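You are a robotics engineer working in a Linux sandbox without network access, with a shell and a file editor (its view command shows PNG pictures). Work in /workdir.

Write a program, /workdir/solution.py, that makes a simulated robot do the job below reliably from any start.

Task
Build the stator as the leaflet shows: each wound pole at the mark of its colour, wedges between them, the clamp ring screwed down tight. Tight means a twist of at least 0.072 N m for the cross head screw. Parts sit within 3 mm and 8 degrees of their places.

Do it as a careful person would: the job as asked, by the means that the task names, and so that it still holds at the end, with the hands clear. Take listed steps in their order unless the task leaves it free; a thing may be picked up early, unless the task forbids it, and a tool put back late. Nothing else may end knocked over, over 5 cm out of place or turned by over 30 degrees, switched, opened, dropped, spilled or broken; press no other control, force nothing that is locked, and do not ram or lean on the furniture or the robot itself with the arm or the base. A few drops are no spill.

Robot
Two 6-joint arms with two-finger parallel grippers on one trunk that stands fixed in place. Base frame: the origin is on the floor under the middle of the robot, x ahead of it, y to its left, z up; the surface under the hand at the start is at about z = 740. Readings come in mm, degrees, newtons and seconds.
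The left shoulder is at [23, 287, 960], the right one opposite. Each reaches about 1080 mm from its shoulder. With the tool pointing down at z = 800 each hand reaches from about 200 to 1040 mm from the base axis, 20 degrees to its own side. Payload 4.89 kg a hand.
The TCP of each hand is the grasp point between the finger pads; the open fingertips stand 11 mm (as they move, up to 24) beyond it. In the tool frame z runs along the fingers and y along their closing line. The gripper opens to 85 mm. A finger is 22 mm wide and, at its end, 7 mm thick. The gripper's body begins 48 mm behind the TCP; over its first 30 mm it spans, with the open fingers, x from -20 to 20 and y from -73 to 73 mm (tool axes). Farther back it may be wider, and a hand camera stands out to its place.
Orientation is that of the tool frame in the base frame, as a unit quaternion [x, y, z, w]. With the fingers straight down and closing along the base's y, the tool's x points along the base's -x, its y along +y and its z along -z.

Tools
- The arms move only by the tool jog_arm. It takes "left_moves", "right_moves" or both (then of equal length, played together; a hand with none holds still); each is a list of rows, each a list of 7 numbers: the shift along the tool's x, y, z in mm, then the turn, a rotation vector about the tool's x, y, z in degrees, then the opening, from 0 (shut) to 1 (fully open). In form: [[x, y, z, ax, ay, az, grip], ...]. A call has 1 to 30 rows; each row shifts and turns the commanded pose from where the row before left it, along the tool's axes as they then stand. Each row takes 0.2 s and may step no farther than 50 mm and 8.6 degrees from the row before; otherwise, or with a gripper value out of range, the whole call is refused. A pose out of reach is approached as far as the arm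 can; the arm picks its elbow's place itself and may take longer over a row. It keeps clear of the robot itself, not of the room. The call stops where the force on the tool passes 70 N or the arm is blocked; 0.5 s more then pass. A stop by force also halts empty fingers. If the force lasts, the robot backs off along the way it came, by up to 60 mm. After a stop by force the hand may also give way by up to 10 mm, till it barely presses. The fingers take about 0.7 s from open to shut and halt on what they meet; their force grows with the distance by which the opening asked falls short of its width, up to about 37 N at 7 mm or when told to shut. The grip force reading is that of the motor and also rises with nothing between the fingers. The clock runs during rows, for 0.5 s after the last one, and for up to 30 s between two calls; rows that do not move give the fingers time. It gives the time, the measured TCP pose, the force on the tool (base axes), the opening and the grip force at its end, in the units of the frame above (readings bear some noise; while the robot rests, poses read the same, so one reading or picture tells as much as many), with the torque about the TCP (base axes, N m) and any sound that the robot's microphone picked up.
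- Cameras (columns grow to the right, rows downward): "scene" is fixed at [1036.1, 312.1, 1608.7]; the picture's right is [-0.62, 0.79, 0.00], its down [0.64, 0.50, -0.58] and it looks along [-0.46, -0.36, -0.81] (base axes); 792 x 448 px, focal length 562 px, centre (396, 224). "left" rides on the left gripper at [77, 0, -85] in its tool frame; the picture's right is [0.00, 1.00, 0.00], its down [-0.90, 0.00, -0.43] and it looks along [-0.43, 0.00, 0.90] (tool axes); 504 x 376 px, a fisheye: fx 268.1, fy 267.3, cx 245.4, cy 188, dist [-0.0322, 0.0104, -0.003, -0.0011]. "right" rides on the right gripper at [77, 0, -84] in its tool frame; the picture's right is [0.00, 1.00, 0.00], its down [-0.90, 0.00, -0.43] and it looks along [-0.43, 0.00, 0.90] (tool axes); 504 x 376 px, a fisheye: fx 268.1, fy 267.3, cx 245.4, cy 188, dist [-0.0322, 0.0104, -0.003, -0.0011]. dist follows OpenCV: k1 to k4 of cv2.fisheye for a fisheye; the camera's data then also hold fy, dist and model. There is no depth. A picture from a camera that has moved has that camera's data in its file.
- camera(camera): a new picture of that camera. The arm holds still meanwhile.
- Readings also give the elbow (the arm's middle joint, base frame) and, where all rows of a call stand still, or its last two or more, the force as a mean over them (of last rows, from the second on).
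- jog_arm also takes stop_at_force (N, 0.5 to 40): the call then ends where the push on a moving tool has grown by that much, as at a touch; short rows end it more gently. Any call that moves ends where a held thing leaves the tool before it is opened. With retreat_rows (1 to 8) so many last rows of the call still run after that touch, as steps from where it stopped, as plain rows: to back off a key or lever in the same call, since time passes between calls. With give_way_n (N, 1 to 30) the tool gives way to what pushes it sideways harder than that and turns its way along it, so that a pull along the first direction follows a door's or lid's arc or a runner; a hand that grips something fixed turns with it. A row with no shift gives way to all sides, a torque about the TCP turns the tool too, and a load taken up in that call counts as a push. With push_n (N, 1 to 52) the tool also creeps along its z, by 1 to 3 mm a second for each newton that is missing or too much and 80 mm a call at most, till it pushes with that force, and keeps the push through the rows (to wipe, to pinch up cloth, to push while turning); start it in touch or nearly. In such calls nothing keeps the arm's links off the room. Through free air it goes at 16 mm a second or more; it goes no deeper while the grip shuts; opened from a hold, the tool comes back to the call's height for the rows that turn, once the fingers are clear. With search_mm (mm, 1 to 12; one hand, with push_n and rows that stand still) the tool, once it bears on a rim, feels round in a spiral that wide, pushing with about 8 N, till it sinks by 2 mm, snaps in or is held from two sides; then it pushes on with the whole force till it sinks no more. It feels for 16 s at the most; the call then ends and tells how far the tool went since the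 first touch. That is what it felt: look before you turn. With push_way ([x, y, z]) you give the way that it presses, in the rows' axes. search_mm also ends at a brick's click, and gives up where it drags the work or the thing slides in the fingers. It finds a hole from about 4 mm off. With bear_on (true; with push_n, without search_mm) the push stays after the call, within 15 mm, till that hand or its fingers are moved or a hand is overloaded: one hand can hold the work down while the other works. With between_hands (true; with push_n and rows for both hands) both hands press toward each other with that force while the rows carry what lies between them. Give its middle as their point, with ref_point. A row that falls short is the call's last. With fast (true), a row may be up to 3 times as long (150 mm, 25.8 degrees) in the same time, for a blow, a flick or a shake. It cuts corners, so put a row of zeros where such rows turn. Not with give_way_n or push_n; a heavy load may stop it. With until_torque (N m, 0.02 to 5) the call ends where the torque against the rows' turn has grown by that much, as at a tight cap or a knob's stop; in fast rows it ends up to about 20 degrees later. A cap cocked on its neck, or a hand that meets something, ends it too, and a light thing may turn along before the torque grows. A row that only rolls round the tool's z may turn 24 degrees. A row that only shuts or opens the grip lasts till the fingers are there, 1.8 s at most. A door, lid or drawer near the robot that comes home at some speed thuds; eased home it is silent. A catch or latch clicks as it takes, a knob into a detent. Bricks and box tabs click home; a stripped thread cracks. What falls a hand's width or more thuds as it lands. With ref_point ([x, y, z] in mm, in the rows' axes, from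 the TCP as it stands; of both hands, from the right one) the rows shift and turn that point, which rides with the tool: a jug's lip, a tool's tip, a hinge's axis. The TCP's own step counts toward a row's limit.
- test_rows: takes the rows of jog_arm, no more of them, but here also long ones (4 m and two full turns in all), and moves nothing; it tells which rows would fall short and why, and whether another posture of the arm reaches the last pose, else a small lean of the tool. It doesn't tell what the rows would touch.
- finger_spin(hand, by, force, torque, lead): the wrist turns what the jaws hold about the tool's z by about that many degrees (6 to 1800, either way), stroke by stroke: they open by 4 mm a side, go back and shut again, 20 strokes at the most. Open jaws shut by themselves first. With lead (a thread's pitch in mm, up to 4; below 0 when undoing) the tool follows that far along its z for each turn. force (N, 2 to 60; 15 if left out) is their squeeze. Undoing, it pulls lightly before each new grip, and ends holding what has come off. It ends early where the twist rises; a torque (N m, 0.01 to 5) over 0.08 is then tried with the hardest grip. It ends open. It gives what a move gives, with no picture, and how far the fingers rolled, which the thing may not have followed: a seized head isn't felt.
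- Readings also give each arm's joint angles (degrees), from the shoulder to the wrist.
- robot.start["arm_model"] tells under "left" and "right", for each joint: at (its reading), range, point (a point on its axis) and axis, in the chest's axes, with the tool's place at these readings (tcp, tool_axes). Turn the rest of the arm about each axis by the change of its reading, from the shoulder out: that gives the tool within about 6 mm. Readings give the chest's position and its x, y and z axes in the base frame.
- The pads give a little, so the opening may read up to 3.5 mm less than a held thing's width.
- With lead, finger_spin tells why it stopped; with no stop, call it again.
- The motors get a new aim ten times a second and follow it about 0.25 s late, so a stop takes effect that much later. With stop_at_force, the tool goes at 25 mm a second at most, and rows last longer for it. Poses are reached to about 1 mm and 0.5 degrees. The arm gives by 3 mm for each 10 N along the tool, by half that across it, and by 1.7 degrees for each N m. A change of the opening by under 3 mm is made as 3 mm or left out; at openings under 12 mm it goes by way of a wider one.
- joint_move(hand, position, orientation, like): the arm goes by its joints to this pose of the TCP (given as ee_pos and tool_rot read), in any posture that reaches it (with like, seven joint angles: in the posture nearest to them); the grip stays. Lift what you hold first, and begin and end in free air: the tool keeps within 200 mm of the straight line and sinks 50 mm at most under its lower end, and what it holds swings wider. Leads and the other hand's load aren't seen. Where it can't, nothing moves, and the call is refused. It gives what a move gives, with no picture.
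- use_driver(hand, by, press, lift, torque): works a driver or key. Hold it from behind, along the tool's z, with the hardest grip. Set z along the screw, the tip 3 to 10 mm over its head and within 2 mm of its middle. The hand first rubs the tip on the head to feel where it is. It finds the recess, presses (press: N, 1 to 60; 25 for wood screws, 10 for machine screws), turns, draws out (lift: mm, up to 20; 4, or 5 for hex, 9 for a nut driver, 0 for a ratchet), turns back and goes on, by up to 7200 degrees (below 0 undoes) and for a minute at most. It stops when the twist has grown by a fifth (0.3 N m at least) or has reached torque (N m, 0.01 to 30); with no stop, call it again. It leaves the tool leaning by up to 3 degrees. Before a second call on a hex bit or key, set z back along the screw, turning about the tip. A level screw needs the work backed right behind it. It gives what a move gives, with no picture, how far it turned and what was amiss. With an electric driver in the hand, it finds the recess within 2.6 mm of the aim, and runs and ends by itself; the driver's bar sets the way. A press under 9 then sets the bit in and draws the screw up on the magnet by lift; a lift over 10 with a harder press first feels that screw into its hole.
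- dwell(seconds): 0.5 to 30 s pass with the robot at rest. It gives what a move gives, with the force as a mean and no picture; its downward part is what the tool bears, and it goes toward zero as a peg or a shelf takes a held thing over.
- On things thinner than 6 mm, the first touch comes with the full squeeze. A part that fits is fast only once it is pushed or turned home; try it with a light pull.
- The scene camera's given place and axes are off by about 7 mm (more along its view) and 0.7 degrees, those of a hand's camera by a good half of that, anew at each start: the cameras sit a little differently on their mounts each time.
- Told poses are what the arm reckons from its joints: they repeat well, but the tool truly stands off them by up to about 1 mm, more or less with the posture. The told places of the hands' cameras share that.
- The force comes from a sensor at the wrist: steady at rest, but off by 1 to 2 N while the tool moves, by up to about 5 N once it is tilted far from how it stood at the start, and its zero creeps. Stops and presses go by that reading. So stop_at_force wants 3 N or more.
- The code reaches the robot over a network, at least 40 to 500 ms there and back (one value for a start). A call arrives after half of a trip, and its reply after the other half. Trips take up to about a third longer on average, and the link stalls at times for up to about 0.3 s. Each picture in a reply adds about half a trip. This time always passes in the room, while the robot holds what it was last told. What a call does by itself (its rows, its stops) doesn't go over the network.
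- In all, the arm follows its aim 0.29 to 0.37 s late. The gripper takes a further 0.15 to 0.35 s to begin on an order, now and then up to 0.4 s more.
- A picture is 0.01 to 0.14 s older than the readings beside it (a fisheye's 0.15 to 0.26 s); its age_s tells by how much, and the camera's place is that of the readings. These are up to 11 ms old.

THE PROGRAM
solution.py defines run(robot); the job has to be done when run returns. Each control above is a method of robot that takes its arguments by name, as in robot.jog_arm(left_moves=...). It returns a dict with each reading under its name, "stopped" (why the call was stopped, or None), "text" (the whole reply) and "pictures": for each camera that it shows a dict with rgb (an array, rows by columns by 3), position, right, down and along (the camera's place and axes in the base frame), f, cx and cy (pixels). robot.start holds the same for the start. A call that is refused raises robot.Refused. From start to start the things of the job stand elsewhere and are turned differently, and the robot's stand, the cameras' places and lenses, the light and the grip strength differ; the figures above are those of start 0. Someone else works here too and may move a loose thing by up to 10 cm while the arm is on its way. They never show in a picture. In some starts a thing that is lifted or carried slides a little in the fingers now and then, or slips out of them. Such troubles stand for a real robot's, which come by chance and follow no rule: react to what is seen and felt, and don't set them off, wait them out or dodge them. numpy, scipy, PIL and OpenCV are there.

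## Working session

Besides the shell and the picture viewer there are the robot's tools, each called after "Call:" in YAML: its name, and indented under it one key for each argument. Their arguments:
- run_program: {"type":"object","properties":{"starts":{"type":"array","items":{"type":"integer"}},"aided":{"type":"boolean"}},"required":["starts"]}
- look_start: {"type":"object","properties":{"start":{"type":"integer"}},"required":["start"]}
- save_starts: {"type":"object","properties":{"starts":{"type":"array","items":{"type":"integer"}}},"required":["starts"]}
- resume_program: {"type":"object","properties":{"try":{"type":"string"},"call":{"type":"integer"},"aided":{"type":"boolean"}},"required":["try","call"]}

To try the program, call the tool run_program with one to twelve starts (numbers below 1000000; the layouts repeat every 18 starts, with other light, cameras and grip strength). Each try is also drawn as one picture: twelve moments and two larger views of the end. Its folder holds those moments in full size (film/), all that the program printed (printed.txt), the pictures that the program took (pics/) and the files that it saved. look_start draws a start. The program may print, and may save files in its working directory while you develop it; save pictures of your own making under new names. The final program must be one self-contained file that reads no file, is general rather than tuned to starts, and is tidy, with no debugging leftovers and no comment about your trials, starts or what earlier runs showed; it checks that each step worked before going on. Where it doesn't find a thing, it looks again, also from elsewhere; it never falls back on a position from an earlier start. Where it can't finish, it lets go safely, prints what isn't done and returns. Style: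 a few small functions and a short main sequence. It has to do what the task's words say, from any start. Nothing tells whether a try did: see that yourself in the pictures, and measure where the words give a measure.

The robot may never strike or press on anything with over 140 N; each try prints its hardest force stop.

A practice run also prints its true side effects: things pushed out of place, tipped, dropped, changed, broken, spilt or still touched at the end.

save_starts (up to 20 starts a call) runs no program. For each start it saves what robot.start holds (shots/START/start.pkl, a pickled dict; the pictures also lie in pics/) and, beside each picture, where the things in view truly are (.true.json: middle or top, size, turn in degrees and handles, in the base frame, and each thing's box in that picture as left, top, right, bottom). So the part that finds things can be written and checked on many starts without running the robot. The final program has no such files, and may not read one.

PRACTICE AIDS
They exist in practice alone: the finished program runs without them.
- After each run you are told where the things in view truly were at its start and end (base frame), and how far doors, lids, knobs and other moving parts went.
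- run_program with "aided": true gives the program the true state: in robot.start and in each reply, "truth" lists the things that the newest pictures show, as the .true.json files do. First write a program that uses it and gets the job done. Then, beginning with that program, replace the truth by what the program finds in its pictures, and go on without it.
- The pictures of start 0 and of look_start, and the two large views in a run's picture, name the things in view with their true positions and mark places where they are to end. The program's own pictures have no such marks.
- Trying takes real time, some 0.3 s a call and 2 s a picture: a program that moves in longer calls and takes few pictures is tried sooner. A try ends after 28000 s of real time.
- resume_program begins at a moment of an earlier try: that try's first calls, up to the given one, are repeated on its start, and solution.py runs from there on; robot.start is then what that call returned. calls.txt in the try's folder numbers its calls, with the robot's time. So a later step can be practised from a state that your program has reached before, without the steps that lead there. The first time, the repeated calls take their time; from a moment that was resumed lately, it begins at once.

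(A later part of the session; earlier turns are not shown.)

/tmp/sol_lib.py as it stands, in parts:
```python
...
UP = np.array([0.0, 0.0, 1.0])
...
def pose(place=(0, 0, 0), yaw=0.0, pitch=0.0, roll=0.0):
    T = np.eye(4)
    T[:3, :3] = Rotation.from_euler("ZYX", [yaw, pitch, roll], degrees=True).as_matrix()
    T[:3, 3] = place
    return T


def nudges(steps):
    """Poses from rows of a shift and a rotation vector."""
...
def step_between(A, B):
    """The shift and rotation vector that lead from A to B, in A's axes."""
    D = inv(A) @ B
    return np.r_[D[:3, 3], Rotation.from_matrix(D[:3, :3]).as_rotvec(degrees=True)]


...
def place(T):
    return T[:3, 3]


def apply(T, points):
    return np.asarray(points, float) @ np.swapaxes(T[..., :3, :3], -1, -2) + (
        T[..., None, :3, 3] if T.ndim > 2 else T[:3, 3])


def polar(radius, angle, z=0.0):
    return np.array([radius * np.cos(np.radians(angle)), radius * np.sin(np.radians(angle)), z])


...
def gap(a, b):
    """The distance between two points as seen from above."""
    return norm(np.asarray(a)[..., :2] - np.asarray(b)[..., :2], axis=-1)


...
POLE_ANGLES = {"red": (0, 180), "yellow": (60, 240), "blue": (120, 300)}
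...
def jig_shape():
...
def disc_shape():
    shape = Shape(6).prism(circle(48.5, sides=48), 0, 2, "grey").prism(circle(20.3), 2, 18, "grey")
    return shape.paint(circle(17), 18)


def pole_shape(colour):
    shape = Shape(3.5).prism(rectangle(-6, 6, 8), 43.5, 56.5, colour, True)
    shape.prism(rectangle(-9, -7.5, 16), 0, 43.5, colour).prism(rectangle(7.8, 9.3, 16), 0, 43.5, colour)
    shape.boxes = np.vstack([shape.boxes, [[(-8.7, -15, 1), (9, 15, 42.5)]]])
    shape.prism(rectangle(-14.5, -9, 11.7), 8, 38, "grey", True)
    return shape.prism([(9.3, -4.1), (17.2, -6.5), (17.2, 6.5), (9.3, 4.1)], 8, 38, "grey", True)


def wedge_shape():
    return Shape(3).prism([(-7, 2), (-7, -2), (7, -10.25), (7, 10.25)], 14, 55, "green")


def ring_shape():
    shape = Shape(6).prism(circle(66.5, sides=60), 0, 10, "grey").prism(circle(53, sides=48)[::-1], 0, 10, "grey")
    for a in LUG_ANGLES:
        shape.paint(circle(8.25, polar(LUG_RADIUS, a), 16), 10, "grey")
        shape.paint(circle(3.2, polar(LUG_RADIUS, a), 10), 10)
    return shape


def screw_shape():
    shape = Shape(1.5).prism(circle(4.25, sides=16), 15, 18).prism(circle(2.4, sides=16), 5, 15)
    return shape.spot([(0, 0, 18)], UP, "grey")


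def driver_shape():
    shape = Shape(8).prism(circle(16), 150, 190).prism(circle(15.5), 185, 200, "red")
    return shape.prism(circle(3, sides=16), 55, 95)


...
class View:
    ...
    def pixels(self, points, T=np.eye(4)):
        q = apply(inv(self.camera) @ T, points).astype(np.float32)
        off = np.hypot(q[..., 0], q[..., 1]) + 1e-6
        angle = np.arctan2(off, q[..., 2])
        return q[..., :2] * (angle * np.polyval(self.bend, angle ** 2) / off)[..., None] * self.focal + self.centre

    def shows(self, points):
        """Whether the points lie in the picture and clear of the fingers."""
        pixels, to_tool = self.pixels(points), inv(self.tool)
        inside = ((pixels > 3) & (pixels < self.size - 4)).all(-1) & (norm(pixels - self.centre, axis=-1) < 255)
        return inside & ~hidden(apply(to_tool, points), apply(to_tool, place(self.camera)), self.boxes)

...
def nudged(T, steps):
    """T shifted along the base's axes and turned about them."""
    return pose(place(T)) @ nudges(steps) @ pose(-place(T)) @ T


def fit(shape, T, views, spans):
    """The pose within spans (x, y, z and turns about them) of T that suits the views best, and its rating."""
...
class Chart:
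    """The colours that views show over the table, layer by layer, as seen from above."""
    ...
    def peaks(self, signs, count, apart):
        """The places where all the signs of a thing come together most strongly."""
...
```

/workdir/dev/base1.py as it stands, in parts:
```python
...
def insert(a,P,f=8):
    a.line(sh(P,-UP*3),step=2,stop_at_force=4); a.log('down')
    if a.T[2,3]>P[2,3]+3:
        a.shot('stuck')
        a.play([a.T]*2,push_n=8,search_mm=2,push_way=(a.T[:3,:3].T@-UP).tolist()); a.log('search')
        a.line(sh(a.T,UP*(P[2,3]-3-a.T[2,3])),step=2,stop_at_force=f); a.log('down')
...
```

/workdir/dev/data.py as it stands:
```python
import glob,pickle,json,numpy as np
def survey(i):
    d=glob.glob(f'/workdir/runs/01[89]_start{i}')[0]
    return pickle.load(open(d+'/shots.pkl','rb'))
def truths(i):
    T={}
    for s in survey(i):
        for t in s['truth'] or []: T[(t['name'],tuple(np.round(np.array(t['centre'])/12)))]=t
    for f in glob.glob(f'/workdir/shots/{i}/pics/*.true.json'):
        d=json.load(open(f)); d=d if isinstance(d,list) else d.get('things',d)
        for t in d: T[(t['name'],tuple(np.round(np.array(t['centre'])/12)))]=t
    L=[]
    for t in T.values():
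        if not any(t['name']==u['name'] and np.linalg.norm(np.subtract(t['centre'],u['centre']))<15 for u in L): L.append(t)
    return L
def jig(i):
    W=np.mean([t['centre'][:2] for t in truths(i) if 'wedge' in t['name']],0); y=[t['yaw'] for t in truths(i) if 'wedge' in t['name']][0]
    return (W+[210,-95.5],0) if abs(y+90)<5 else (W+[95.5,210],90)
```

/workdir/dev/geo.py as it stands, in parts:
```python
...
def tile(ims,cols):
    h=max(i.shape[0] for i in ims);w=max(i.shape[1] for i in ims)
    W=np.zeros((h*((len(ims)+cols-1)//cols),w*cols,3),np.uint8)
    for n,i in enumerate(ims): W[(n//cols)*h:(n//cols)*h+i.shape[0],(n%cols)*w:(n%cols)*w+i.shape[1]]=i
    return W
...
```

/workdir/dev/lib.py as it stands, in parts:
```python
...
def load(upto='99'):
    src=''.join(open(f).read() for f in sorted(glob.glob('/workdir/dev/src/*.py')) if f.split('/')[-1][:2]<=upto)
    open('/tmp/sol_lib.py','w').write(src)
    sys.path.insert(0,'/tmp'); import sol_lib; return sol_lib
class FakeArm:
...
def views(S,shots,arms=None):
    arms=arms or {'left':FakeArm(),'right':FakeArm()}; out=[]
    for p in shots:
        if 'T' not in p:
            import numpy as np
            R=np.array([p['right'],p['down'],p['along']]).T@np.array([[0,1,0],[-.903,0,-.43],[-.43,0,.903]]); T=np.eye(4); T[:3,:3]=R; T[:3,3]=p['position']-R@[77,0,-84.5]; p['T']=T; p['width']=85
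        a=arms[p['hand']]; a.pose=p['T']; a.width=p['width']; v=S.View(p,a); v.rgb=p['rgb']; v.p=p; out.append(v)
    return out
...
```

View /tmp/a.png

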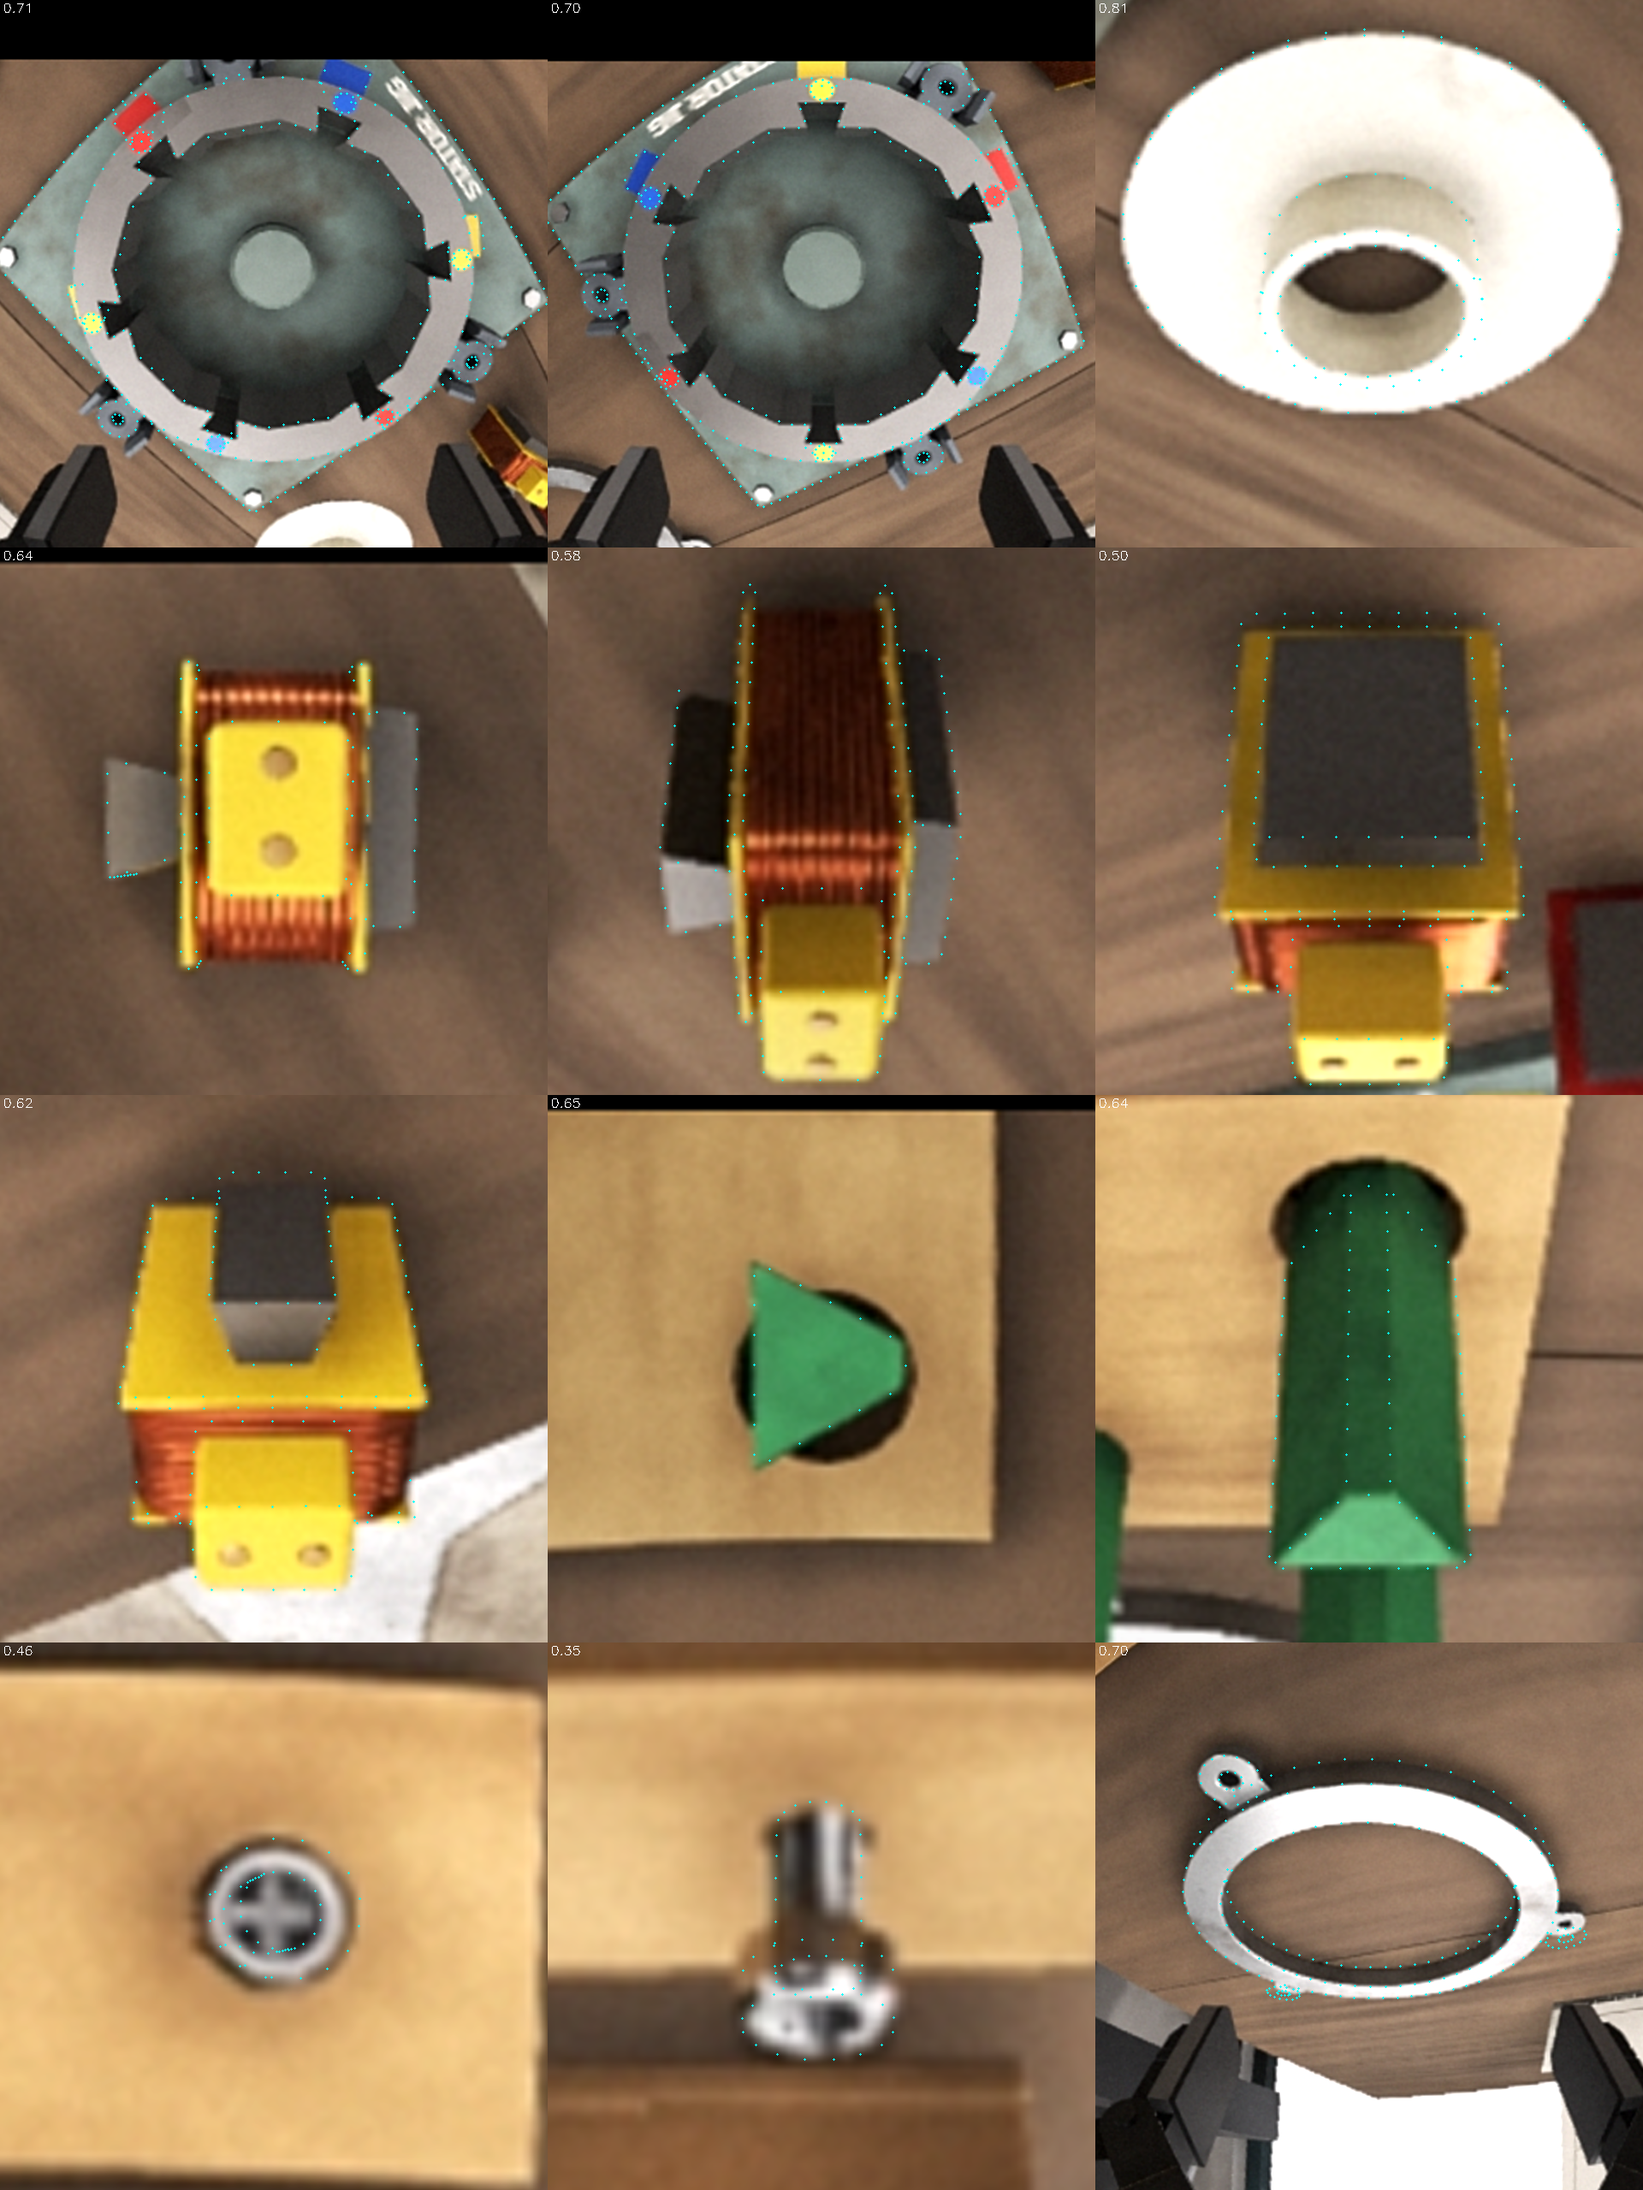

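```bash
cd /workdir/dev; cat > /tmp/t2.py <<'E'
import sys; sys.path.insert(0,'/workdir/dev')
from lib import *
S=load('30'); from sol_lib import *
import pickle
J=jig_shape()
def calibrate(arms,views,jig):
    for spans in ((14,14,9,0,0,0),(3,3,3,0,0,2)):
        pairs=[]
        for v in views:
            pts=J.edges[::6,:3]; pts=pts[v.shows(apply(jig,pts))]
            if len(pts)<0.7*len(J.edges)/6: continue
            T,s=fit(J,jig,[v],spans)
            if s>0.4: pairs.append((v,pts,v.pixels(pts,T).astype(float)))
        def err(x):
            for k,a in enumerate(arms): a.mount=nudges(x[3+6*k:9+6*k])
            T=nudged(jig,(x[0],x[1],0,0,0,x[2]))
            return np.concatenate([(v.pixels(p,T)-uv).ravel()/3 for v,p,uv in pairs]+[x[3:]/np.tile([4,4,4,.4,.4,.4],len(arms))])
        r=least_squares(err,np.zeros(3+6*len(arms))+1,diff_step=0.02,loss='soft_l1'); e=err(r.x); jig=nudged(jig,(*r.x[:2],0,0,0,r.x[2]))
    return jig,r.x,len(pairs),3*np.sqrt((e**2).mean())
for i in map(int,sys.argv[1:]):
    arms={'left':FakeArm(),'right':FakeArm()}
    t=time.time(); V=views(S,survey(i),arms); C=Chart(V); c,y=truejig(i)
    P=C.peaks([('grey',48,52,66),('red',8,72,92),('yellow',8,72,92),('blue',8,72,92),('grey',8,0,40)],3,80); t1=time.time()-t
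    print(i,'peaks',[(p[:2]-c).round() for p in P],round(t1,1))
    best=max(V,key=lambda v:(v.shows(apply(pose(P[0]),J.edges[::6,:3])).mean()/norm(place(v.camera)-P[0])))
    t=time.time(); T,s=fit(J,pose(P[0]),[best],(20,20,0,0,0,180)); 
    T2,s2=fit(J,T@pose(yaw=180),[best],(4,4,0,0,0,3))
    print('   ',step_between(pose((*c,740),y),T).round(1),round(s,3),round(s2,3),round(time.time()-t,1))
    t=time.time(); T,x,n,e=calibrate(list(arms.values()),V,T); print('   ',step_between(pose((*c,740),y),T).round(1),x[3:].round(1),n,round(e,2),round(time.time()-t,1))
E
python3 /tmp/t2.py 0 1 2 3 4 5 6 7 8 9 10 11 12 13 14 15 16 17
```

```text
0 peaks [array([2., 2.])] 1.3
    [ 0.2  3.1  0.   0.   0.  -0.4] 0.647 0.612 0.8
    [-1.1  0.9  0.   0.   0.  -0.2] [ 1.6  0.9  0.1 -0.2  0.1  0.1 -1.6 -0.5 -0.9  0.  -0.  -0.2] 3 0.17 0.2
1 peaks [array([-2., -6.])] 1.3
    [-2.2 -4.3  0.   0.   0.   0.2] 0.71 0.668 0.8
    [-4.7 -4.   0.   0.   0.   0.1] [-0.3  0.8  1.1 -0.2 -0.1  0.1  0.3 -1.5  0.4  0.2  0.1 -0.1] 4 0.16 0.2
2 peaks [array([ 6., -2.])] 1.3
    [ 1.  -1.5  0.   0.   0.   0. ] 0.755 0.707 0.8
    [-2.2 -2.6  0.   0.   0.  -0. ] [ 2.6  0.1 -4.3 -0.1  0.1 -0.1 -2.6  0.8 -1.3 -0.1 -0.1 -0.1] 4 0.21 0.2
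3 peaks [array([-2., -6.]), array([78., -2.])] 1.3
    [ 0.8 -5.9  0.   0.   0.  -0.2] 0.692 0.649 0.9
    [-3.4 -1.9  0.   0.   0.   0.1] [-2.5  0.7  5.1  0.  -0.1 -0.   2.4 -2.4 -0.3  0.2  0.3 -0.2] 4 0.32 0.2
4 peaks [array([-2., -2.])] 1.4
    [-0.6  5.3  0.   0.   0.  -0.1] 0.636 0.599 0.8
    [-1.6  1.5  0.   0.   0.  -0. ] [ 1.6 -2.   0.9  0.   0.1  0.3 -1.6  3.8 -1.7 -0.1 -0.   0. ] 4 0.22 0.2
5 peaks [array([ 0., -0.]), array([80., -0.])] 1.4
    [1.  0.9 0.  0.  0.  0.2] 0.736 0.695 0.8
    [-1.3 -0.4  0.   0.   0.   0.2] [ 0.9  0.6  2.8  0.5  0.2 -0.3 -1.  -1.3 -0.8  0.1 -0.1 -0. ] 3 0.33 0.2
6 peaks [array([ 2., -2.]), array([-6., 82.])] 1.4
    [-1.6  1.3  0.   0.   0.  -0.5] 0.651 0.614 0.9
    [-0.6  1.2  0.   0.   0.   0.1] [ 0.4  0.9 -0.7 -0.1  0.  -0.  -0.3  1.4 -2.6 -0.1  0.3 -0.3] 4 0.21 0.2
7 peaks [array([ 2., -8.])] 1.3
    [ 2.2 -5.5  0.   0.   0.   0.2] 0.696 0.655 0.9
    [ 1.2 -3.9  0.   0.   0.   0. ] [-0.8 -0.9 10.5  0.2  0.   0.   0.8  0.1 -2.4  0.   0.   0.1] 3 0.43 0.2
8 peaks [array([  0., -10.])] 1.3
    [-7.6 -3.2  0.   0.   0.  -0.4] 0.586 0.552 0.9
    [-6.1  0.7  0.   0.   0.  -0. ] [-0.   2.9  1.4 -0.1  0.4 -0.4  0.  -0.3 -7.1  0.   0.2 -0.1] 4 0.34 0.3
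9 peaks [array([-4.,  2.]), array([-4., 82.])] 1.4
    [ 5.2  5.7  0.   0.   0.  -0.5] 0.752 0.716 0.8
    [0.  5.1 0.  0.  0.  0.2] [ 3.3 -0.3 -3.8 -0.  -0.   0.1 -3.3  0.1  1.3 -0.1  0.  -0.5] 4 0.26 0.3
10 peaks [array([-6., -4.])] 1.3
    [-10.4  -2.5   0.    0.    0.   -0.5] 0.689 0.641 0.9
    [-6.5 -2.6  0.   0.   0.  -0.2] [ 0.4 -2.  -1.  -0.  -0.1  0.4 -0.4  3.5 -0.8 -0.2  0.1 -0.2] 3 0.26 0.2
11 peaks [array([ 2., -2.]), array([ 2., 78.])] 1.3
    [-4.5 -2.5  0.   0.   0.  -0.3] 0.685 0.649 0.6
    [-2.   0.1  0.   0.   0.   0.1] [ 1.3 -2.1 -1.9  0.1  0.3 -0.2 -1.2  0.4 -0.8 -0.1 -0.1 -0. ] 4 0.21 0.2
12 peaks [array([-2.,  4.])] 1.4
    [4.2 2.1 0.  0.  0.  0. ] 0.574 0.544 0.9
    [-1.9  3.9  0.   0.   0.  -0.1] [-0.5  3.4  2.1 -0.2  0.  -0.2  0.5 -1.9 -9.1  0.2  0.1  0.1] 4 0.32 0.2
13 peaks [array([-6., -2.])] 1.4
    [-3.4 -3.5  0.   0.   0.   0.2] 0.681 0.635 0.8
    [-5.8 -0.9  0.   0.   0.   0.1] [-1.4  1.2  1.2  0.1 -0.  -0.2  1.5 -0.6 -2.7  0.1  0.1  0.1] 4 0.21 0.2
14 peaks [array([-4., -4.])] 1.3
    [-7.4 -3.7  0.   0.   0.   0. ] 0.679 0.643 0.8
    [-2.  -4.5  0.   0.   0.   0. ] [ 0.4 -0.9 -4.2 -0.1 -0.3  0.3 -0.4  4.3 -1.5 -0.2 -0.  -0.1] 3 0.27 0.2
15 peaks [array([-2., -8.])] 1.3
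    [-1.  -4.3  0.   0.   0.  -0.3] 0.676 0.64 0.8
    [-3.2 -1.3  0.   0.   0.  -0.1] [-2.3 -0.6  8.3  0.1 -0.   0.3  2.2 -2.4  2.2  0.1  0.2 -0.1] 4 0.32 0.2
16 peaks [array([-2., -2.]), array([82., -2.])] 1.3
    [-5.  -0.9  0.   0.   0.   0. ] 0.716 0.669 0.9
    [-3.3 -1.4  0.   0.   0.  -0.1] [ 0.3 -1.6  0.6  0.  -0.   0.2 -0.3  0.9  0.9 -0.1 -0.   0. ] 3 0.12 0.2
17 peaks [array([ 2., -0.])] 1.3
    [ 0.2 -0.5  0.   0.   0.   0.2] 0.691 0.657 0.8
    [ 4.5 -0.3  0.   0.   0.  -0. ] [-0.1 -1.9 -2.7  0.1 -0.  -0.1  0.1  2.6  1.5 -0.2 -0.1  0.1] 3 0.19 0.2
```

```bash
cd /workdir/dev; ls src; cat > /tmp/t3.py <<'E'
import sys; sys.path.insert(0,'/workdir/dev')
from lib import *
S=load('30'); from sol_lib import *
import pickle
J=jig_shape()
def calibrate(arms,views,jig):
    for spans in ((14,14,12,0,0,0),(3,3,3,0,0,2)):
        pairs=[]
        for v in views:
            pts=J.edges[::6,:3]; pts=pts[v.shows(apply(jig,pts))]
            if len(pts)<0.7*len(J.edges)/6: continue
            T,s=fit(J,jig,[v],spans)
            if s>0.4: pairs.append((v,pts,v.pixels(pts,T).astype(float)))
        def err(x):
            for k,a in enumerate(arms): a.mount=nudges(x[3+6*k:9+6*k])
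            T=nudged(jig,(x[0],x[1],0,0,0,x[2]))
            return np.concatenate([(v.pixels(p,T)-uv).ravel()/3 for v,p,uv in pairs]+[x[3:]/np.tile([4,4,4,.4,.4,.4],len(arms))])
        r=least_squares(err,np.zeros(3+6*len(arms))+1,diff_step=0.02,loss='soft_l1'); e=err(r.x); jig=nudged(jig,(*r.x[:2],0,0,0,r.x[2]))
    return jig
K={c+' wound':(pole_shape(c),0,[(c,50,0,10),(c,25,0,16),('no '+c,40,34,44),('wood',10,34,44)],5,30,(10,10,0,0,0,180)) for c in POLE_ANGLES}
K['wedge']=(wedge_shape(),4,[('green',55,0,6),('green',35,0,6)],9,22,(14,14,0,0,0,180))
K['disc']=(disc_shape(),0,[('grey',2,24,44),('wood',2,54,64),('grey',2,44,48)],3,60,(12,12,0,0,0,0))
K['ring']=(ring_shape(),0,[('grey',10,55,65),('wood',5,0,44),('wood',5,72,82)],3,60,(10,10,0,0,0,60))
K['screw']=(screw_shape(),4,[('grey',18,0,4),('pine',9,8,12),('pine',9,20,30)],10,16,(8,8,0,0,0,0))
K['driver']=(driver_shape(),6,[('red',200,0,12),('pine',55,8,16),('red',105,0,8)],3,40,(16,16,0,0,0,0))
for i in map(int,sys.argv[1:]):
    arms={'left':FakeArm(),'right':FakeArm()}
    V=views(S,survey(i),arms); c,y=truejig(i); jig=calibrate(list(arms.values()),V,pose((*c,740),y)); off=place(jig)[:2]-c
    C=Chart(V); TT=truths(i)
    for name,(shape,z,signs,n,apart,spans) in K.items():
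        t=time.time(); out=[]; tr=[t_ for t_ in TT if name in t_['name'] and not (name=='screw' and 'driver' in t_['name'])]
        tp=np.array([np.array(t_['centre'][:2])-(polar(9,t_['yaw']+90)[:2] if name=='ring' else 0) for t_ in tr]).reshape(-1,2)
        for p in C.peaks(signs,n,apart):
            p=p+UP*z; mid=apply(pose(p),shape.edges[::4,:3])
            vs=sorted([v for v in V if v.shows(mid).mean()>0.7],key=lambda v:norm(place(v.camera)-p))[:2]
            if not vs: out.append('-'); continue
            T,s=fit(shape,pose(p),vs,spans)
            d=gap(tp+off,place(T)) if len(tp) else np.array([999]); k=d.argmin()
            dy=(Rotation.from_matrix(T[:3,:3]).as_euler('ZYX',degrees=True)[0]-tr[k]['yaw']+180)%360-180 if d[k]<15 and spans[5] else 0
            out.append(f'{s:.2f}[{d[k]:.0f},{dy:.0f}]' if d[k]<15 else f'{s:.2f}X{place(T)[:2].round()}')
        print(i,name.ljust(12),len(tr),' '.join(out),f'{time.time()-t:.1f}s')
E
(python3 /tmp/t3.py 0 1 2 3 4 5 6 7 8 > /tmp/o1 & python3 /tmp/t3.py 9 10 11 12 13 14 15 16 17 > /tmp/o2; wait); cat /tmp/o1 /tmp/o2 | sort -s -k2,2
```

```text
10_geometry.py
20_shapes.py
30_vision.py
0 blue wound   2 0.36[2,-2] 0.38[3,-0] 0.2s
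1 blue wound   2 0.39[3,-0] 0.38[3,3] 0.14[12,-2] 0.18X[ 687. -188.] 0.7s
2 blue wound   2 0.37[3,1] 0.28X[902. 611.] 0.40[3,-1] 0.23X[ 791. -125.] 0.4s
3 blue wound   2 0.32[4,1] 0.40[4,-0] 0.19X[ 676. -191.] 0.11[10,-98] 0.4s
4 blue wound   2 0.40[3,-0] 0.39[3,2] 0.28X[886. 606.] 0.23X[ 789. -123.] 0.5s
5 blue wound   2 0.25[2,-5] 0.22[4,3] 0.10X[960.   5.] 0.21X[ 732. -187.] 0.15X[658. -42.] 0.8s
6 blue wound   2 0.25X[882. 606.] 0.26[3,-0] 0.35[2,0] 0.23X[842. 592.] 0.24X[ 791. -122.] 0.9s
7 blue wound   2 0.35[1,-1] 0.30[2,-1] 0.18X[ 694. -188.] 0.14X[614. -36.] 0.5s
8 blue wound   2 0.32[5,-1] 0.26X[906. 609.] 0.30[2,1] 0.27X[850. 601.] 0.22X[ 789. -130.] 0.7s
9 blue wound   2 0.35[2,0] 0.38[3,1] 0.29X[879. 602.] 0.23X[ 783. -141.] 0.6s
10 blue wound   2 0.40[5,-2] 0.39[4,0] 0.18X[ 679. -190.] 0.13X[969.  14.] 0.5s
11 blue wound   2 0.35[4,-1] 0.31[4,2] 0.26X[791. -25.] 0.4s
12 blue wound   2 0.51[2,-0] 0.42[1,-0] 0.19X[ 689. -181.] 0.3s
13 blue wound   2 0.39[3,-1] 0.37[2,-0] 0.19X[ 675. -186.] 0.3s
14 blue wound   2 0.37[2,-1] 0.37[2,-1] 0.12X[967.  12.] 0.23X[ 674. -104.] 0.4s
15 blue wound   2 0.38[4,-1] 0.36[4,-2] 0.23X[ 614. -100.] 0.4s
16 blue wound   2 0.37[2,-0] 0.38[2,2] 0.20X[ 679. -187.] 0.14X[624. -29.] 0.16[8,19] 0.9s
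17 blue wound   2 0.36[1,1] 0.36[2,-1] 0.20X[ 686. -189.] 0.4s
0 disc         1 0.76[2,0] 0.31X[707. -72.] 0.37X[ 558. -422.] 0.8s
1 disc         1 0.77[2,0] 0.40X[ 544. -376.] 0.31X[702. -78.] 1.1s
2 disc         1 0.84[1,0] 0.36X[1149. -250.] 0.34X[1148.  115.] 1.0s
3 disc         1 0.70[3,0] 0.40X[ 457. -365.] 0.33X[704. -75.] 1.0s
4 disc         1 0.87[1,0] 0.34X[1151.  -46.] 0.36X[1090. -304.] 0.9s
5 disc         1 0.71[4,0] 0.38X[324. 556.] 0.37X[ 535. -414.] 0.9s
6 disc         1 0.76[2,0] 0.35X[1153. -271.] 0.32X[820. -48.] 1.0s
7 disc         1 0.85[1,0] 0.37X[ 514. -372.] 0.30X[707. -84.] 1.1s
8 disc         1 0.77[0,0] - 0.30X[1150. -178.] 1.1s
9 disc         1 0.85[1,0] 0.35X[1106. -291.] 0.33X[ 817. -148.] 1.2s
10 disc         1 0.68[2,0] 0.37X[ 527. -368.] 0.31X[700. -83.] 0.8s
11 disc         1 0.77[2,0] 0.37X[1149.   97.] 0.40X[1115.  -79.] 1.2s
12 disc         1 0.88[0,0] 0.40X[ 571. -395.] 0.31X[705. -72.] 1.0s
13 disc         1 0.81[2,0] 0.42X[ 498. -368.] 0.31X[701. -72.] 0.8s
14 disc         1 0.85[1,0] 0.29X[ 657. -125.] 0.37X[ 848. -424.] 1.0s
15 disc         1 0.82[2,0] 0.32X[ 703. -119.] 0.38X[ 507. -413.] 1.1s
16 disc         1 0.84[0,0] 0.38X[ 626. -312.] 0.33X[704. -75.] 0.9s
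17 disc         1 0.81[1,0] 0.33X[713. -72.] 0.43X[ 476. -364.] 0.7s
0 driver       1 0.40[4,0] 1.8s
1 driver       1 0.42[5,0] 1.6s
2 driver       0 0.46X[931. 197.] 2.3s
3 driver       1 0.44[6,0] 2.3s
4 driver       0 0.42X[927. 198.] 2.0s
5 driver       1 0.38[7,0] 0.33X[1086. -117.] 1.4s
6 driver       0 0.45X[927. 199.] 1.9s
7 driver       1 0.46[6,0] 0.13X[1135. -224.] 2.2s
8 driver       0 0.44X[930. 196.] 0.9s
9 driver       0 0.48X[922. 199.] 2.2s
10 driver       0 0.43X[ 944. -181.] 1.0s
11 driver       1 0.41[8,0] 2.1s
12 driver       0 0.45X[ 948. -175.] 2.2s
13 driver       0 0.42X[ 944. -178.] 2.2s
14 driver       1 0.40[4,0] 2.3s
15 driver       1 0.42[4,0] 2.3s
16 driver       1 0.41[5,0] 2.1s
17 driver       1 0.41[6,0] 2.3s
0 red wound    2 0.44[3,0] 0.46[2,0] 0.12X[ 998. -187.] 0.19X[1091. -172.] 4.1s
1 red wound    2 0.44[4,0] 0.45[2,0] 0.17X[1080. -201.] 0.13X[ 996. -193.] 3.6s
2 red wound    2 0.44[3,-0] 0.38[3,-1] 0.18X[1054.  224.] 0.17X[1081.  230.] 0.11X[967. 201.] 5.1s
3 red wound    2 0.37[5,1] 0.38[3,-1] 0.12X[ 986. -172.] 0.16X[1083. -196.] 0.22X[938. -67.] 4.1s
4 red wound    2 0.45[2,1] 0.43[3,-0] 0.18X[1045.  225.] 0.13X[963. 202.] 0.23X[851. 415.] 4.4s
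5 red wound    2 0.35[6,-1] 0.30[4,-4] 0.16X[1016.  -66.] 0.14X[1054. -184.] 0.16X[1072. -269.] 4.2s
6 red wound    2 0.40[2,1] 0.35[2,3] 0.18X[1076.  211.] 0.12X[955. 203.] 0.16X[1034.  225.] 4.7s
7 red wound    2 0.40[3,-4] 0.41[3,-4] 0.12X[1001. -194.] 0.19X[1102. -182.] 0.16X[987. -73.] 3.9s
8 red wound    2 0.37[3,1] 0.40[1,2] 0.21X[1055.  226.] 0.12X[959. 197.] 0.19X[853. 406.] 4.2s
9 red wound    2 0.45[2,-1] 0.44[1,0] 0.17X[1066.  211.] 0.13X[951. 209.] 0.27X[835. 255.] 4.0s
10 red wound    2 0.43[1,1] 0.45[4,-0] 0.14X[1095. -180.] 0.15X[ 989. -185.] 0.14X[ 995. -260.] 3.8s
11 red wound    2 0.42[2,4] 0.44[3,0] 0.17X[1048.  403.] 0.25X[852. 505.] 0.12X[992. 335.] 4.8s
12 red wound    2 0.46[2,-1] 0.47[1,1] 0.17X[1103. -175.] 0.13X[ 986. -173.] 0.20X[ 955. -117.] 3.9s
13 red wound    2 0.41[2,1] 0.41[2,-0] 0.12X[ 989. -178.] 0.16X[1074. -196.] 0.15X[1101. -198.] 4.5s
14 red wound    2 0.43[2,0] 0.45[3,-0] 0.13X[1048. -244.] 0.14X[983.  30.] 0.18X[1040. -144.] 3.9s
15 red wound    2 0.45[5,-1] 0.46[1,-1] 0.13X[978. -56.] 0.17X[1083. -283.] 0.13X[ 994. -240.] 5.2s
16 red wound    2 0.44[2,-0] 0.43[3,1] 0.19X[1096. -177.] 0.11X[ 998. -192.] 0.17X[943. -67.] 3.3s
17 red wound    2 0.40[1,1] 0.43[1,1] 0.13X[ 994. -178.] 0.14X[955.  -1.] 0.20X[938. -88.] 5.3s
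0 ring         1 0.71[1,-59] 0.23X[ 312. -151.] 0.18X[330.  99.] 1.6s
1 ring         1 0.76[1,60] 0.18X[ 446. -547.] 0.20X[ 520. -280.] 1.5s
2 ring         1 0.77[2,60] 0.23X[ 917. -444.] 0.23X[1002. -431.] 1.4s
3 ring         1 0.75[0,179] 0.25X[ 485. -296.] 0.24X[ 318. -155.] 1.5s
4 ring         1 0.78[3,60] 0.20X[1021. -378.] 0.24X[1005. -199.] 1.3s
5 ring         1 0.72[2,60] 0.24X[ 385. -545.] 0.22X[ 528. -309.] 1.6s
6 ring         1 0.69[3,60] 0.20X[ 966. -422.] 0.19X[1051. -276.] 1.6s
7 ring         1 0.76[1,60] 0.26X[ 450. -545.] 0.21X[ 513. -280.] 1.6s
8 ring         1 0.75[1,180] 0.24X[1012. -434.] 0.20X[985. 123.] 1.5s
9 ring         1 0.75[1,60] 0.24X[1026. -225.] 0.17X[1028. -366.] 1.6s
10 ring         1 0.76[1,60] 0.23X[ 525. -278.] 0.24X[ 483. -559.] 1.1s
11 ring         1 0.70[0,60] 0.20X[ 934. -326.] 0.17X[1035. -146.] 1.6s
12 ring         1 0.78[0,60] 0.16X[ 432. -563.] 0.17X[ 377. -565.] 1.3s
13 ring         1 0.75[0,60] 0.28X[ 437. -556.] 0.23X[ 519. -283.] 1.3s
14 ring         1 0.77[1,-180] 0.23X[ 375. -228.] 0.22X[ 500. -363.] 1.4s
15 ring         1 0.73[1,180] 0.22X[ 508. -323.] 0.16X[ 434. -343.] 1.2s
16 ring         1 0.75[1,180] 0.22X[ 530. -294.] 0.18X[ 421. -553.] 1.6s
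17 ring         1 0.75[1,60] 0.26X[ 381. -540.] 0.24X[ 492. -284.] 1.4s
0 screw        2 0.41[2,0] 0.35[1,0] 0.31X[433.  78.] 0.12X[ 973. -167.] 0.24X[1148.  207.] 0.28X[ 880. -118.] 0.27X[1141.  199.] 1.9s
1 screw        2 0.30[0,0] 0.35[1,0] 0.33X[428.  74.] 0.05X[ 946. -176.] 0.05X[ 959. -186.] 0.08X[ 966. -192.] 0.14X[1080.  311.] 0.14X[1078.  337.] 0.24X[1144.  205.] 0.07X[ 934. -166.] 1.8s
2 screw        3 0.34[1,0] 0.42[1,0] 0.36X[768. 396.] 0.40[1,0] 0.29X[766. 431.] 0.23X[766. 465.] 0.04X[ 745. -227.] 0.08X[ 719. -224.] 0.22X[1089. -255.] 0.05X[ 685. -203.] 2.2s
3 screw        2 0.37[1,0] 0.32[0,0] 0.35X[431.  73.] 0.21X[1151.  206.] 0.26X[1155.  206.] 0.13X[1085.  333.] 0.24X[1141.  196.] 0.19X[820.  24.] 0.13X[1140.  238.] 0.18X[1082.  345.] 1.6s
4 screw        2 0.18X[938. 216.] 0.36X[ 673. -317.] 0.47[1,0] 0.45[1,0] 0.38X[762. 395.] 0.25X[761. 467.] 0.28X[762. 432.] 0.03X[916. 197.] 0.12X[940. 201.] 0.25X[817.  94.] 2.4s
5 screw        2 0.27[2,0] 0.25X[485.  73.] 0.29[1,0] 0.14X[1108.  325.] 0.13X[1104.  325.] 0.17X[1102.  345.] 0.13X[1109.  310.] 0.12X[1111.  349.] 0.17X[1142.  147.] 0.14X[1011.  340.] 2.0s
6 screw        2 0.12X[ 688. -123.] 0.12X[ 683. -211.] 0.18X[600. 507.] 0.16X[600. 526.] 0.05X[918. 202.] 0.17X[600. 374.] 0.17X[600. 384.] 0.17X[599. 409.] 0.19X[ 674. -317.] 0.15X[ 601. -351.] 2.2s
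7 screw        2 0.38[1,0] 0.20X[435.  69.] 0.23[1,0] 0.14X[488. 136.] 0.15X[1077.  308.] 0.18X[1134.  149.] 0.18X[292. 138.] 0.16X[337. 137.] 0.28X[656.  40.] 0.04X[659. 126.] 2.0s
8 screw        3 0.25X[787. 588.] 0.04X[ 698. -218.] 0.36X[ 857. -305.] 0.06X[ 673. -197.] 0.23X[855. 558.] 0.19X[793. 588.] 0.36[0,0] 0.54X[ 780. -179.] 0.16X[ 602. -352.] 0.28X[871.  67.] 0.9s
9 screw        2 0.27X[ 670. -317.] 0.33[1,0] 0.37[1,0] 0.29X[758. 395.] 0.22X[758. 431.] 0.20X[758. 467.] 0.16X[919. 220.] 0.07X[925. 203.] 0.22X[674.  65.] 0.15X[677. 115.] 1.9s
10 screw        3 0.23X[ 484. -581.] 0.18X[ 333. -580.] 0.19X[ 412. -580.] 0.19X[ 444. -580.] 0.19X[ 459. -581.] 0.19X[ 371. -579.] 0.20X[ 319. -579.] 0.19X[ 362. -579.] 0.19X[ 393. -580.] 0.15X[1118.  148.] 1.4s
11 screw        2 0.31[2,0] 0.35X[ 674. -219.] 0.36[2,0] 0.19X[761. 496.] 0.02X[769. 543.] 0.27X[766. 229.] 0.22X[839. 220.] 0.14X[762. 570.] 0.17X[ 602. -187.] 0.22X[794. 241.] 2.2s
12 screw        2 0.32X[432.  79.] 0.30[0,0] 0.27X[1148.  209.] 0.14X[1076.  319.] 0.28[1,0] 0.18X[467. 146.] 0.24X[279.  96.] 0.19X[1083.  351.] 0.26X[278.  75.] 0.24X[279. 104.] 1.8s
13 screw        2 0.32[1,0] 0.27X[429.  74.] 0.29[0,0] 0.07X[ 965. -173.] 0.20X[1153.  207.] 0.21X[1154.  216.] 0.18X[466. 139.] 0.14X[1075.  316.] 0.21X[302. 140.] 0.13X[994. 351.] 2.2s
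14 screw        2 0.25[2,0] 0.27X[481.  21.] 0.37[1,0] 0.16X[854.  23.] 2.2s
15 screw        2 0.34[1,0] 0.30X[430.  24.] 0.33[3,0] 0.11X[ 932. -224.] 0.29X[1146.  181.] 0.27X[830.  52.] 0.13X[ 877. -118.] 0.26X[ 647. -251.] 0.21X[1150.  204.] 0.22X[1149.  163.] 2.2s
16 screw        3 0.37[2,0] 0.32[1,0] 0.29[3,0] 0.15X[1077.  347.] 0.25X[1142.  195.] 0.13X[1079.  330.] 0.12X[1092.  339.] 0.15X[1080.  347.] 1.9s
17 screw        2 0.30[1,0] 0.33[1,0] 0.26X[439.  75.] 0.18X[ 403. -571.] 0.18X[ 413. -575.] 0.17X[892.  49.] 1.7s
0 wedge        6 0.50[2,-1] 0.47[2,1] 0.48[1,1] 0.46[2,2] 0.51[1,0] 0.50[2,-124] 0.18X[1147.  316.] 0.18X[1144.  317.] 0.07X[1134.  575.] 2.6s
1 wedge        6 0.49[1,2] 0.49[1,-1] 0.48[1,1] 0.50[1,-1] 0.49[1,1] 0.46[1,1] 0.20X[1132.  314.] 0.19X[1138.  311.] 0.12X[1121.  559.] 2.1s
2 wedge        6 0.50[0,0] 0.53[0,2] 0.51[1,0] 0.48[2,124] 0.52[1,3] 0.45[1,1] 0.26X[318. 512.] 0.26X[319. 511.] - 2.0s
3 wedge        6 0.50[1,-1] 0.47[1,0] 0.49[1,0] 0.48[4,-125] 0.49[1,-2] 0.47[1,0] 0.19X[1148.  310.] 0.19X[1133.  303.] 0.13X[1135.  539.] 2.7s
4 wedge        6 0.54[0,2] 0.51[1,4] 0.55[0,4] 0.52[2,119] 0.48[1,3] 0.48[1,1] 0.17X[325. 503.] 0.20X[316. 511.] 0.46[3,-123] 2.8s
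5 wedge        6 0.42[4,-138] 0.43[3,119] 0.43[2,-125] 0.42[3,112] 0.45[1,-121] 0.45[1,-2] 0.19X[1157.  308.] 2.4s
6 wedge        6 0.40[3,-118] 0.44[1,5] 0.40[4,-121] 0.39[2,11] 0.39[4,-121] 0.43[0,4] 0.24X[321. 498.] 0.24X[315. 505.] 2.6s
7 wedge        6 0.46[3,-116] 0.46[2,0] 0.48[3,-123] 0.44[4,-121] 0.47[1,0] 0.46[3,-121] 0.19X[1149.  316.] 0.18X[1139.  300.] 2.8s
8 wedge        6 0.50[1,2] 0.45[0,1] 0.46[0,1] 0.41[1,-1] 0.50[1,3] 0.39[1,-3] 0.24X[319. 505.] 0.23X[319. 497.] 2.1s
9 wedge        6 0.50[1,2] 0.53[2,2] 0.50[1,3] 0.47[3,-125] 0.48[4,123] 0.48[2,2] 0.25X[318. 507.] 0.25X[313. 509.] 2.8s
10 wedge        6 0.46[1,1] 0.48[2,119] 0.47[2,4] 0.51[1,2] 0.48[2,-4] 0.45[1,5] 0.18X[1137.  313.] 0.18X[1137.  313.] 0.18X[1126.  300.] 2.8s
11 wedge        6 0.48[3,122] 0.45[1,6] 0.47[3,121] 0.46[1,0] 0.44[1,3] 0.44[2,3] 0.20X[318. 545.] 2.1s
12 wedge        6 0.56[1,0] 0.53[0,1] 0.53[0,0] 0.53[0,1] 0.53[1,1] 0.49[1,0] 0.20X[1138.  319.] 0.20X[1137.  309.] 0.08X[1128.  562.] 2.4s
13 wedge        6 0.48[1,-1] 0.46[1,1] 0.47[0,2] 0.44[1,-2] 0.45[0,-3] 0.44[1,2] 0.20X[1143.  316.] 0.20X[1142.  316.] 0.09X[1152.  540.] 2.8s
14 wedge        6 0.51[1,0] 0.49[1,0] 0.49[0,2] 0.48[1,-1] 0.52[1,-1] 0.49[0,-1] 0.18X[1143.  296.] 0.07X[1155.  544.] 0.17X[1139.  294.] 2.2s
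15 wedge        6 0.50[0,1] 0.52[0,0] 0.49[1,2] 0.51[2,0] 0.51[2,-125] 0.52[1,-2] 0.18X[1130.  296.] 0.19X[1136.  298.] 0.15X[1161.   96.] 2.2s
16 wedge        6 0.51[1,0] 0.49[1,0] 0.48[0,-0] 0.46[0,1] 0.50[0,3] 0.43[2,120] 0.18X[1145.  320.] 0.18X[1127.  306.] 0.12X[1146.  535.] 2.1s
17 wedge        6 0.49[1,1] 0.49[1,-2] 0.50[0,0] 0.48[1,1] 0.50[1,1] 0.44[1,-117] 0.17X[1148.  317.] 0.17X[1127.  306.] 0.08X[1152.  540.] 2.4s
0 yellow wound 2 0.43[4,1] 0.36[1,2] 0.3s
1 yellow wound 2 0.35[3,1] 0.39[2,-0] 0.4s
2 yellow wound 2 0.35[3,1] 0.35[2,-0] 0.30X[792. -70.] 0.12X[ 746. -270.] 0.4s
3 yellow wound 2 0.42[4,0] 0.36[5,1] 0.24X[ 632. -189.] 0.3s
4 yellow wound 2 0.41[3,-1] 0.36[3,-0] 0.32X[788. -75.] 0.3s
5 yellow wound 2 0.24[7,2] 0.29[6,0] 0.26X[ 664. -184.] 0.5s
6 yellow wound 2 0.28[3,0] 0.30[1,4] 0.29X[790. -66.] 0.15X[ 746. -260.] 0.24X[787. -43.] 0.8s
7 yellow wound 2 0.31[2,2] 0.27[2,-4] 0.23X[ 621. -186.] 0.14X[686. -31.] 0.5s
8 yellow wound 2 0.34[2,-1] 0.25[4,2] 0.30X[790. -73.] 0.13X[ 741. -248.] 0.13X[ 740. -280.] 0.8s
9 yellow wound 2 0.32[2,3] 0.32[2,1] 0.25X[784. -74.] 0.25X[776. -39.] 0.5s
10 yellow wound 2 0.36[3,-1] 0.38[3,1] 0.15X[680. -30.] 0.21X[ 628. -190.] 0.5s
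11 yellow wound 2 0.35[3,2] 0.30[3,-1] 0.28X[788.  45.] 0.4s
12 yellow wound 2 0.44[2,-0] 0.43[2,0] 0.24X[ 618. -180.] 0.3s
13 yellow wound 2 0.39[2,-1] 0.35[2,-1] 0.22X[ 623. -189.] 0.3s
14 yellow wound 2 0.39[3,-0] 0.38[3,0] 0.3s
15 yellow wound 2 0.29[4,2] 0.38[5,1] 0.23X[ 616. -229.] 0.4s
16 yellow wound 2 0.40[3,1] 0.39[2,-0] 0.3s
17 yellow wound 2 0.29[1,-0] 0.35[1,2] 0.23X[ 624. -184.] 0.4s
```

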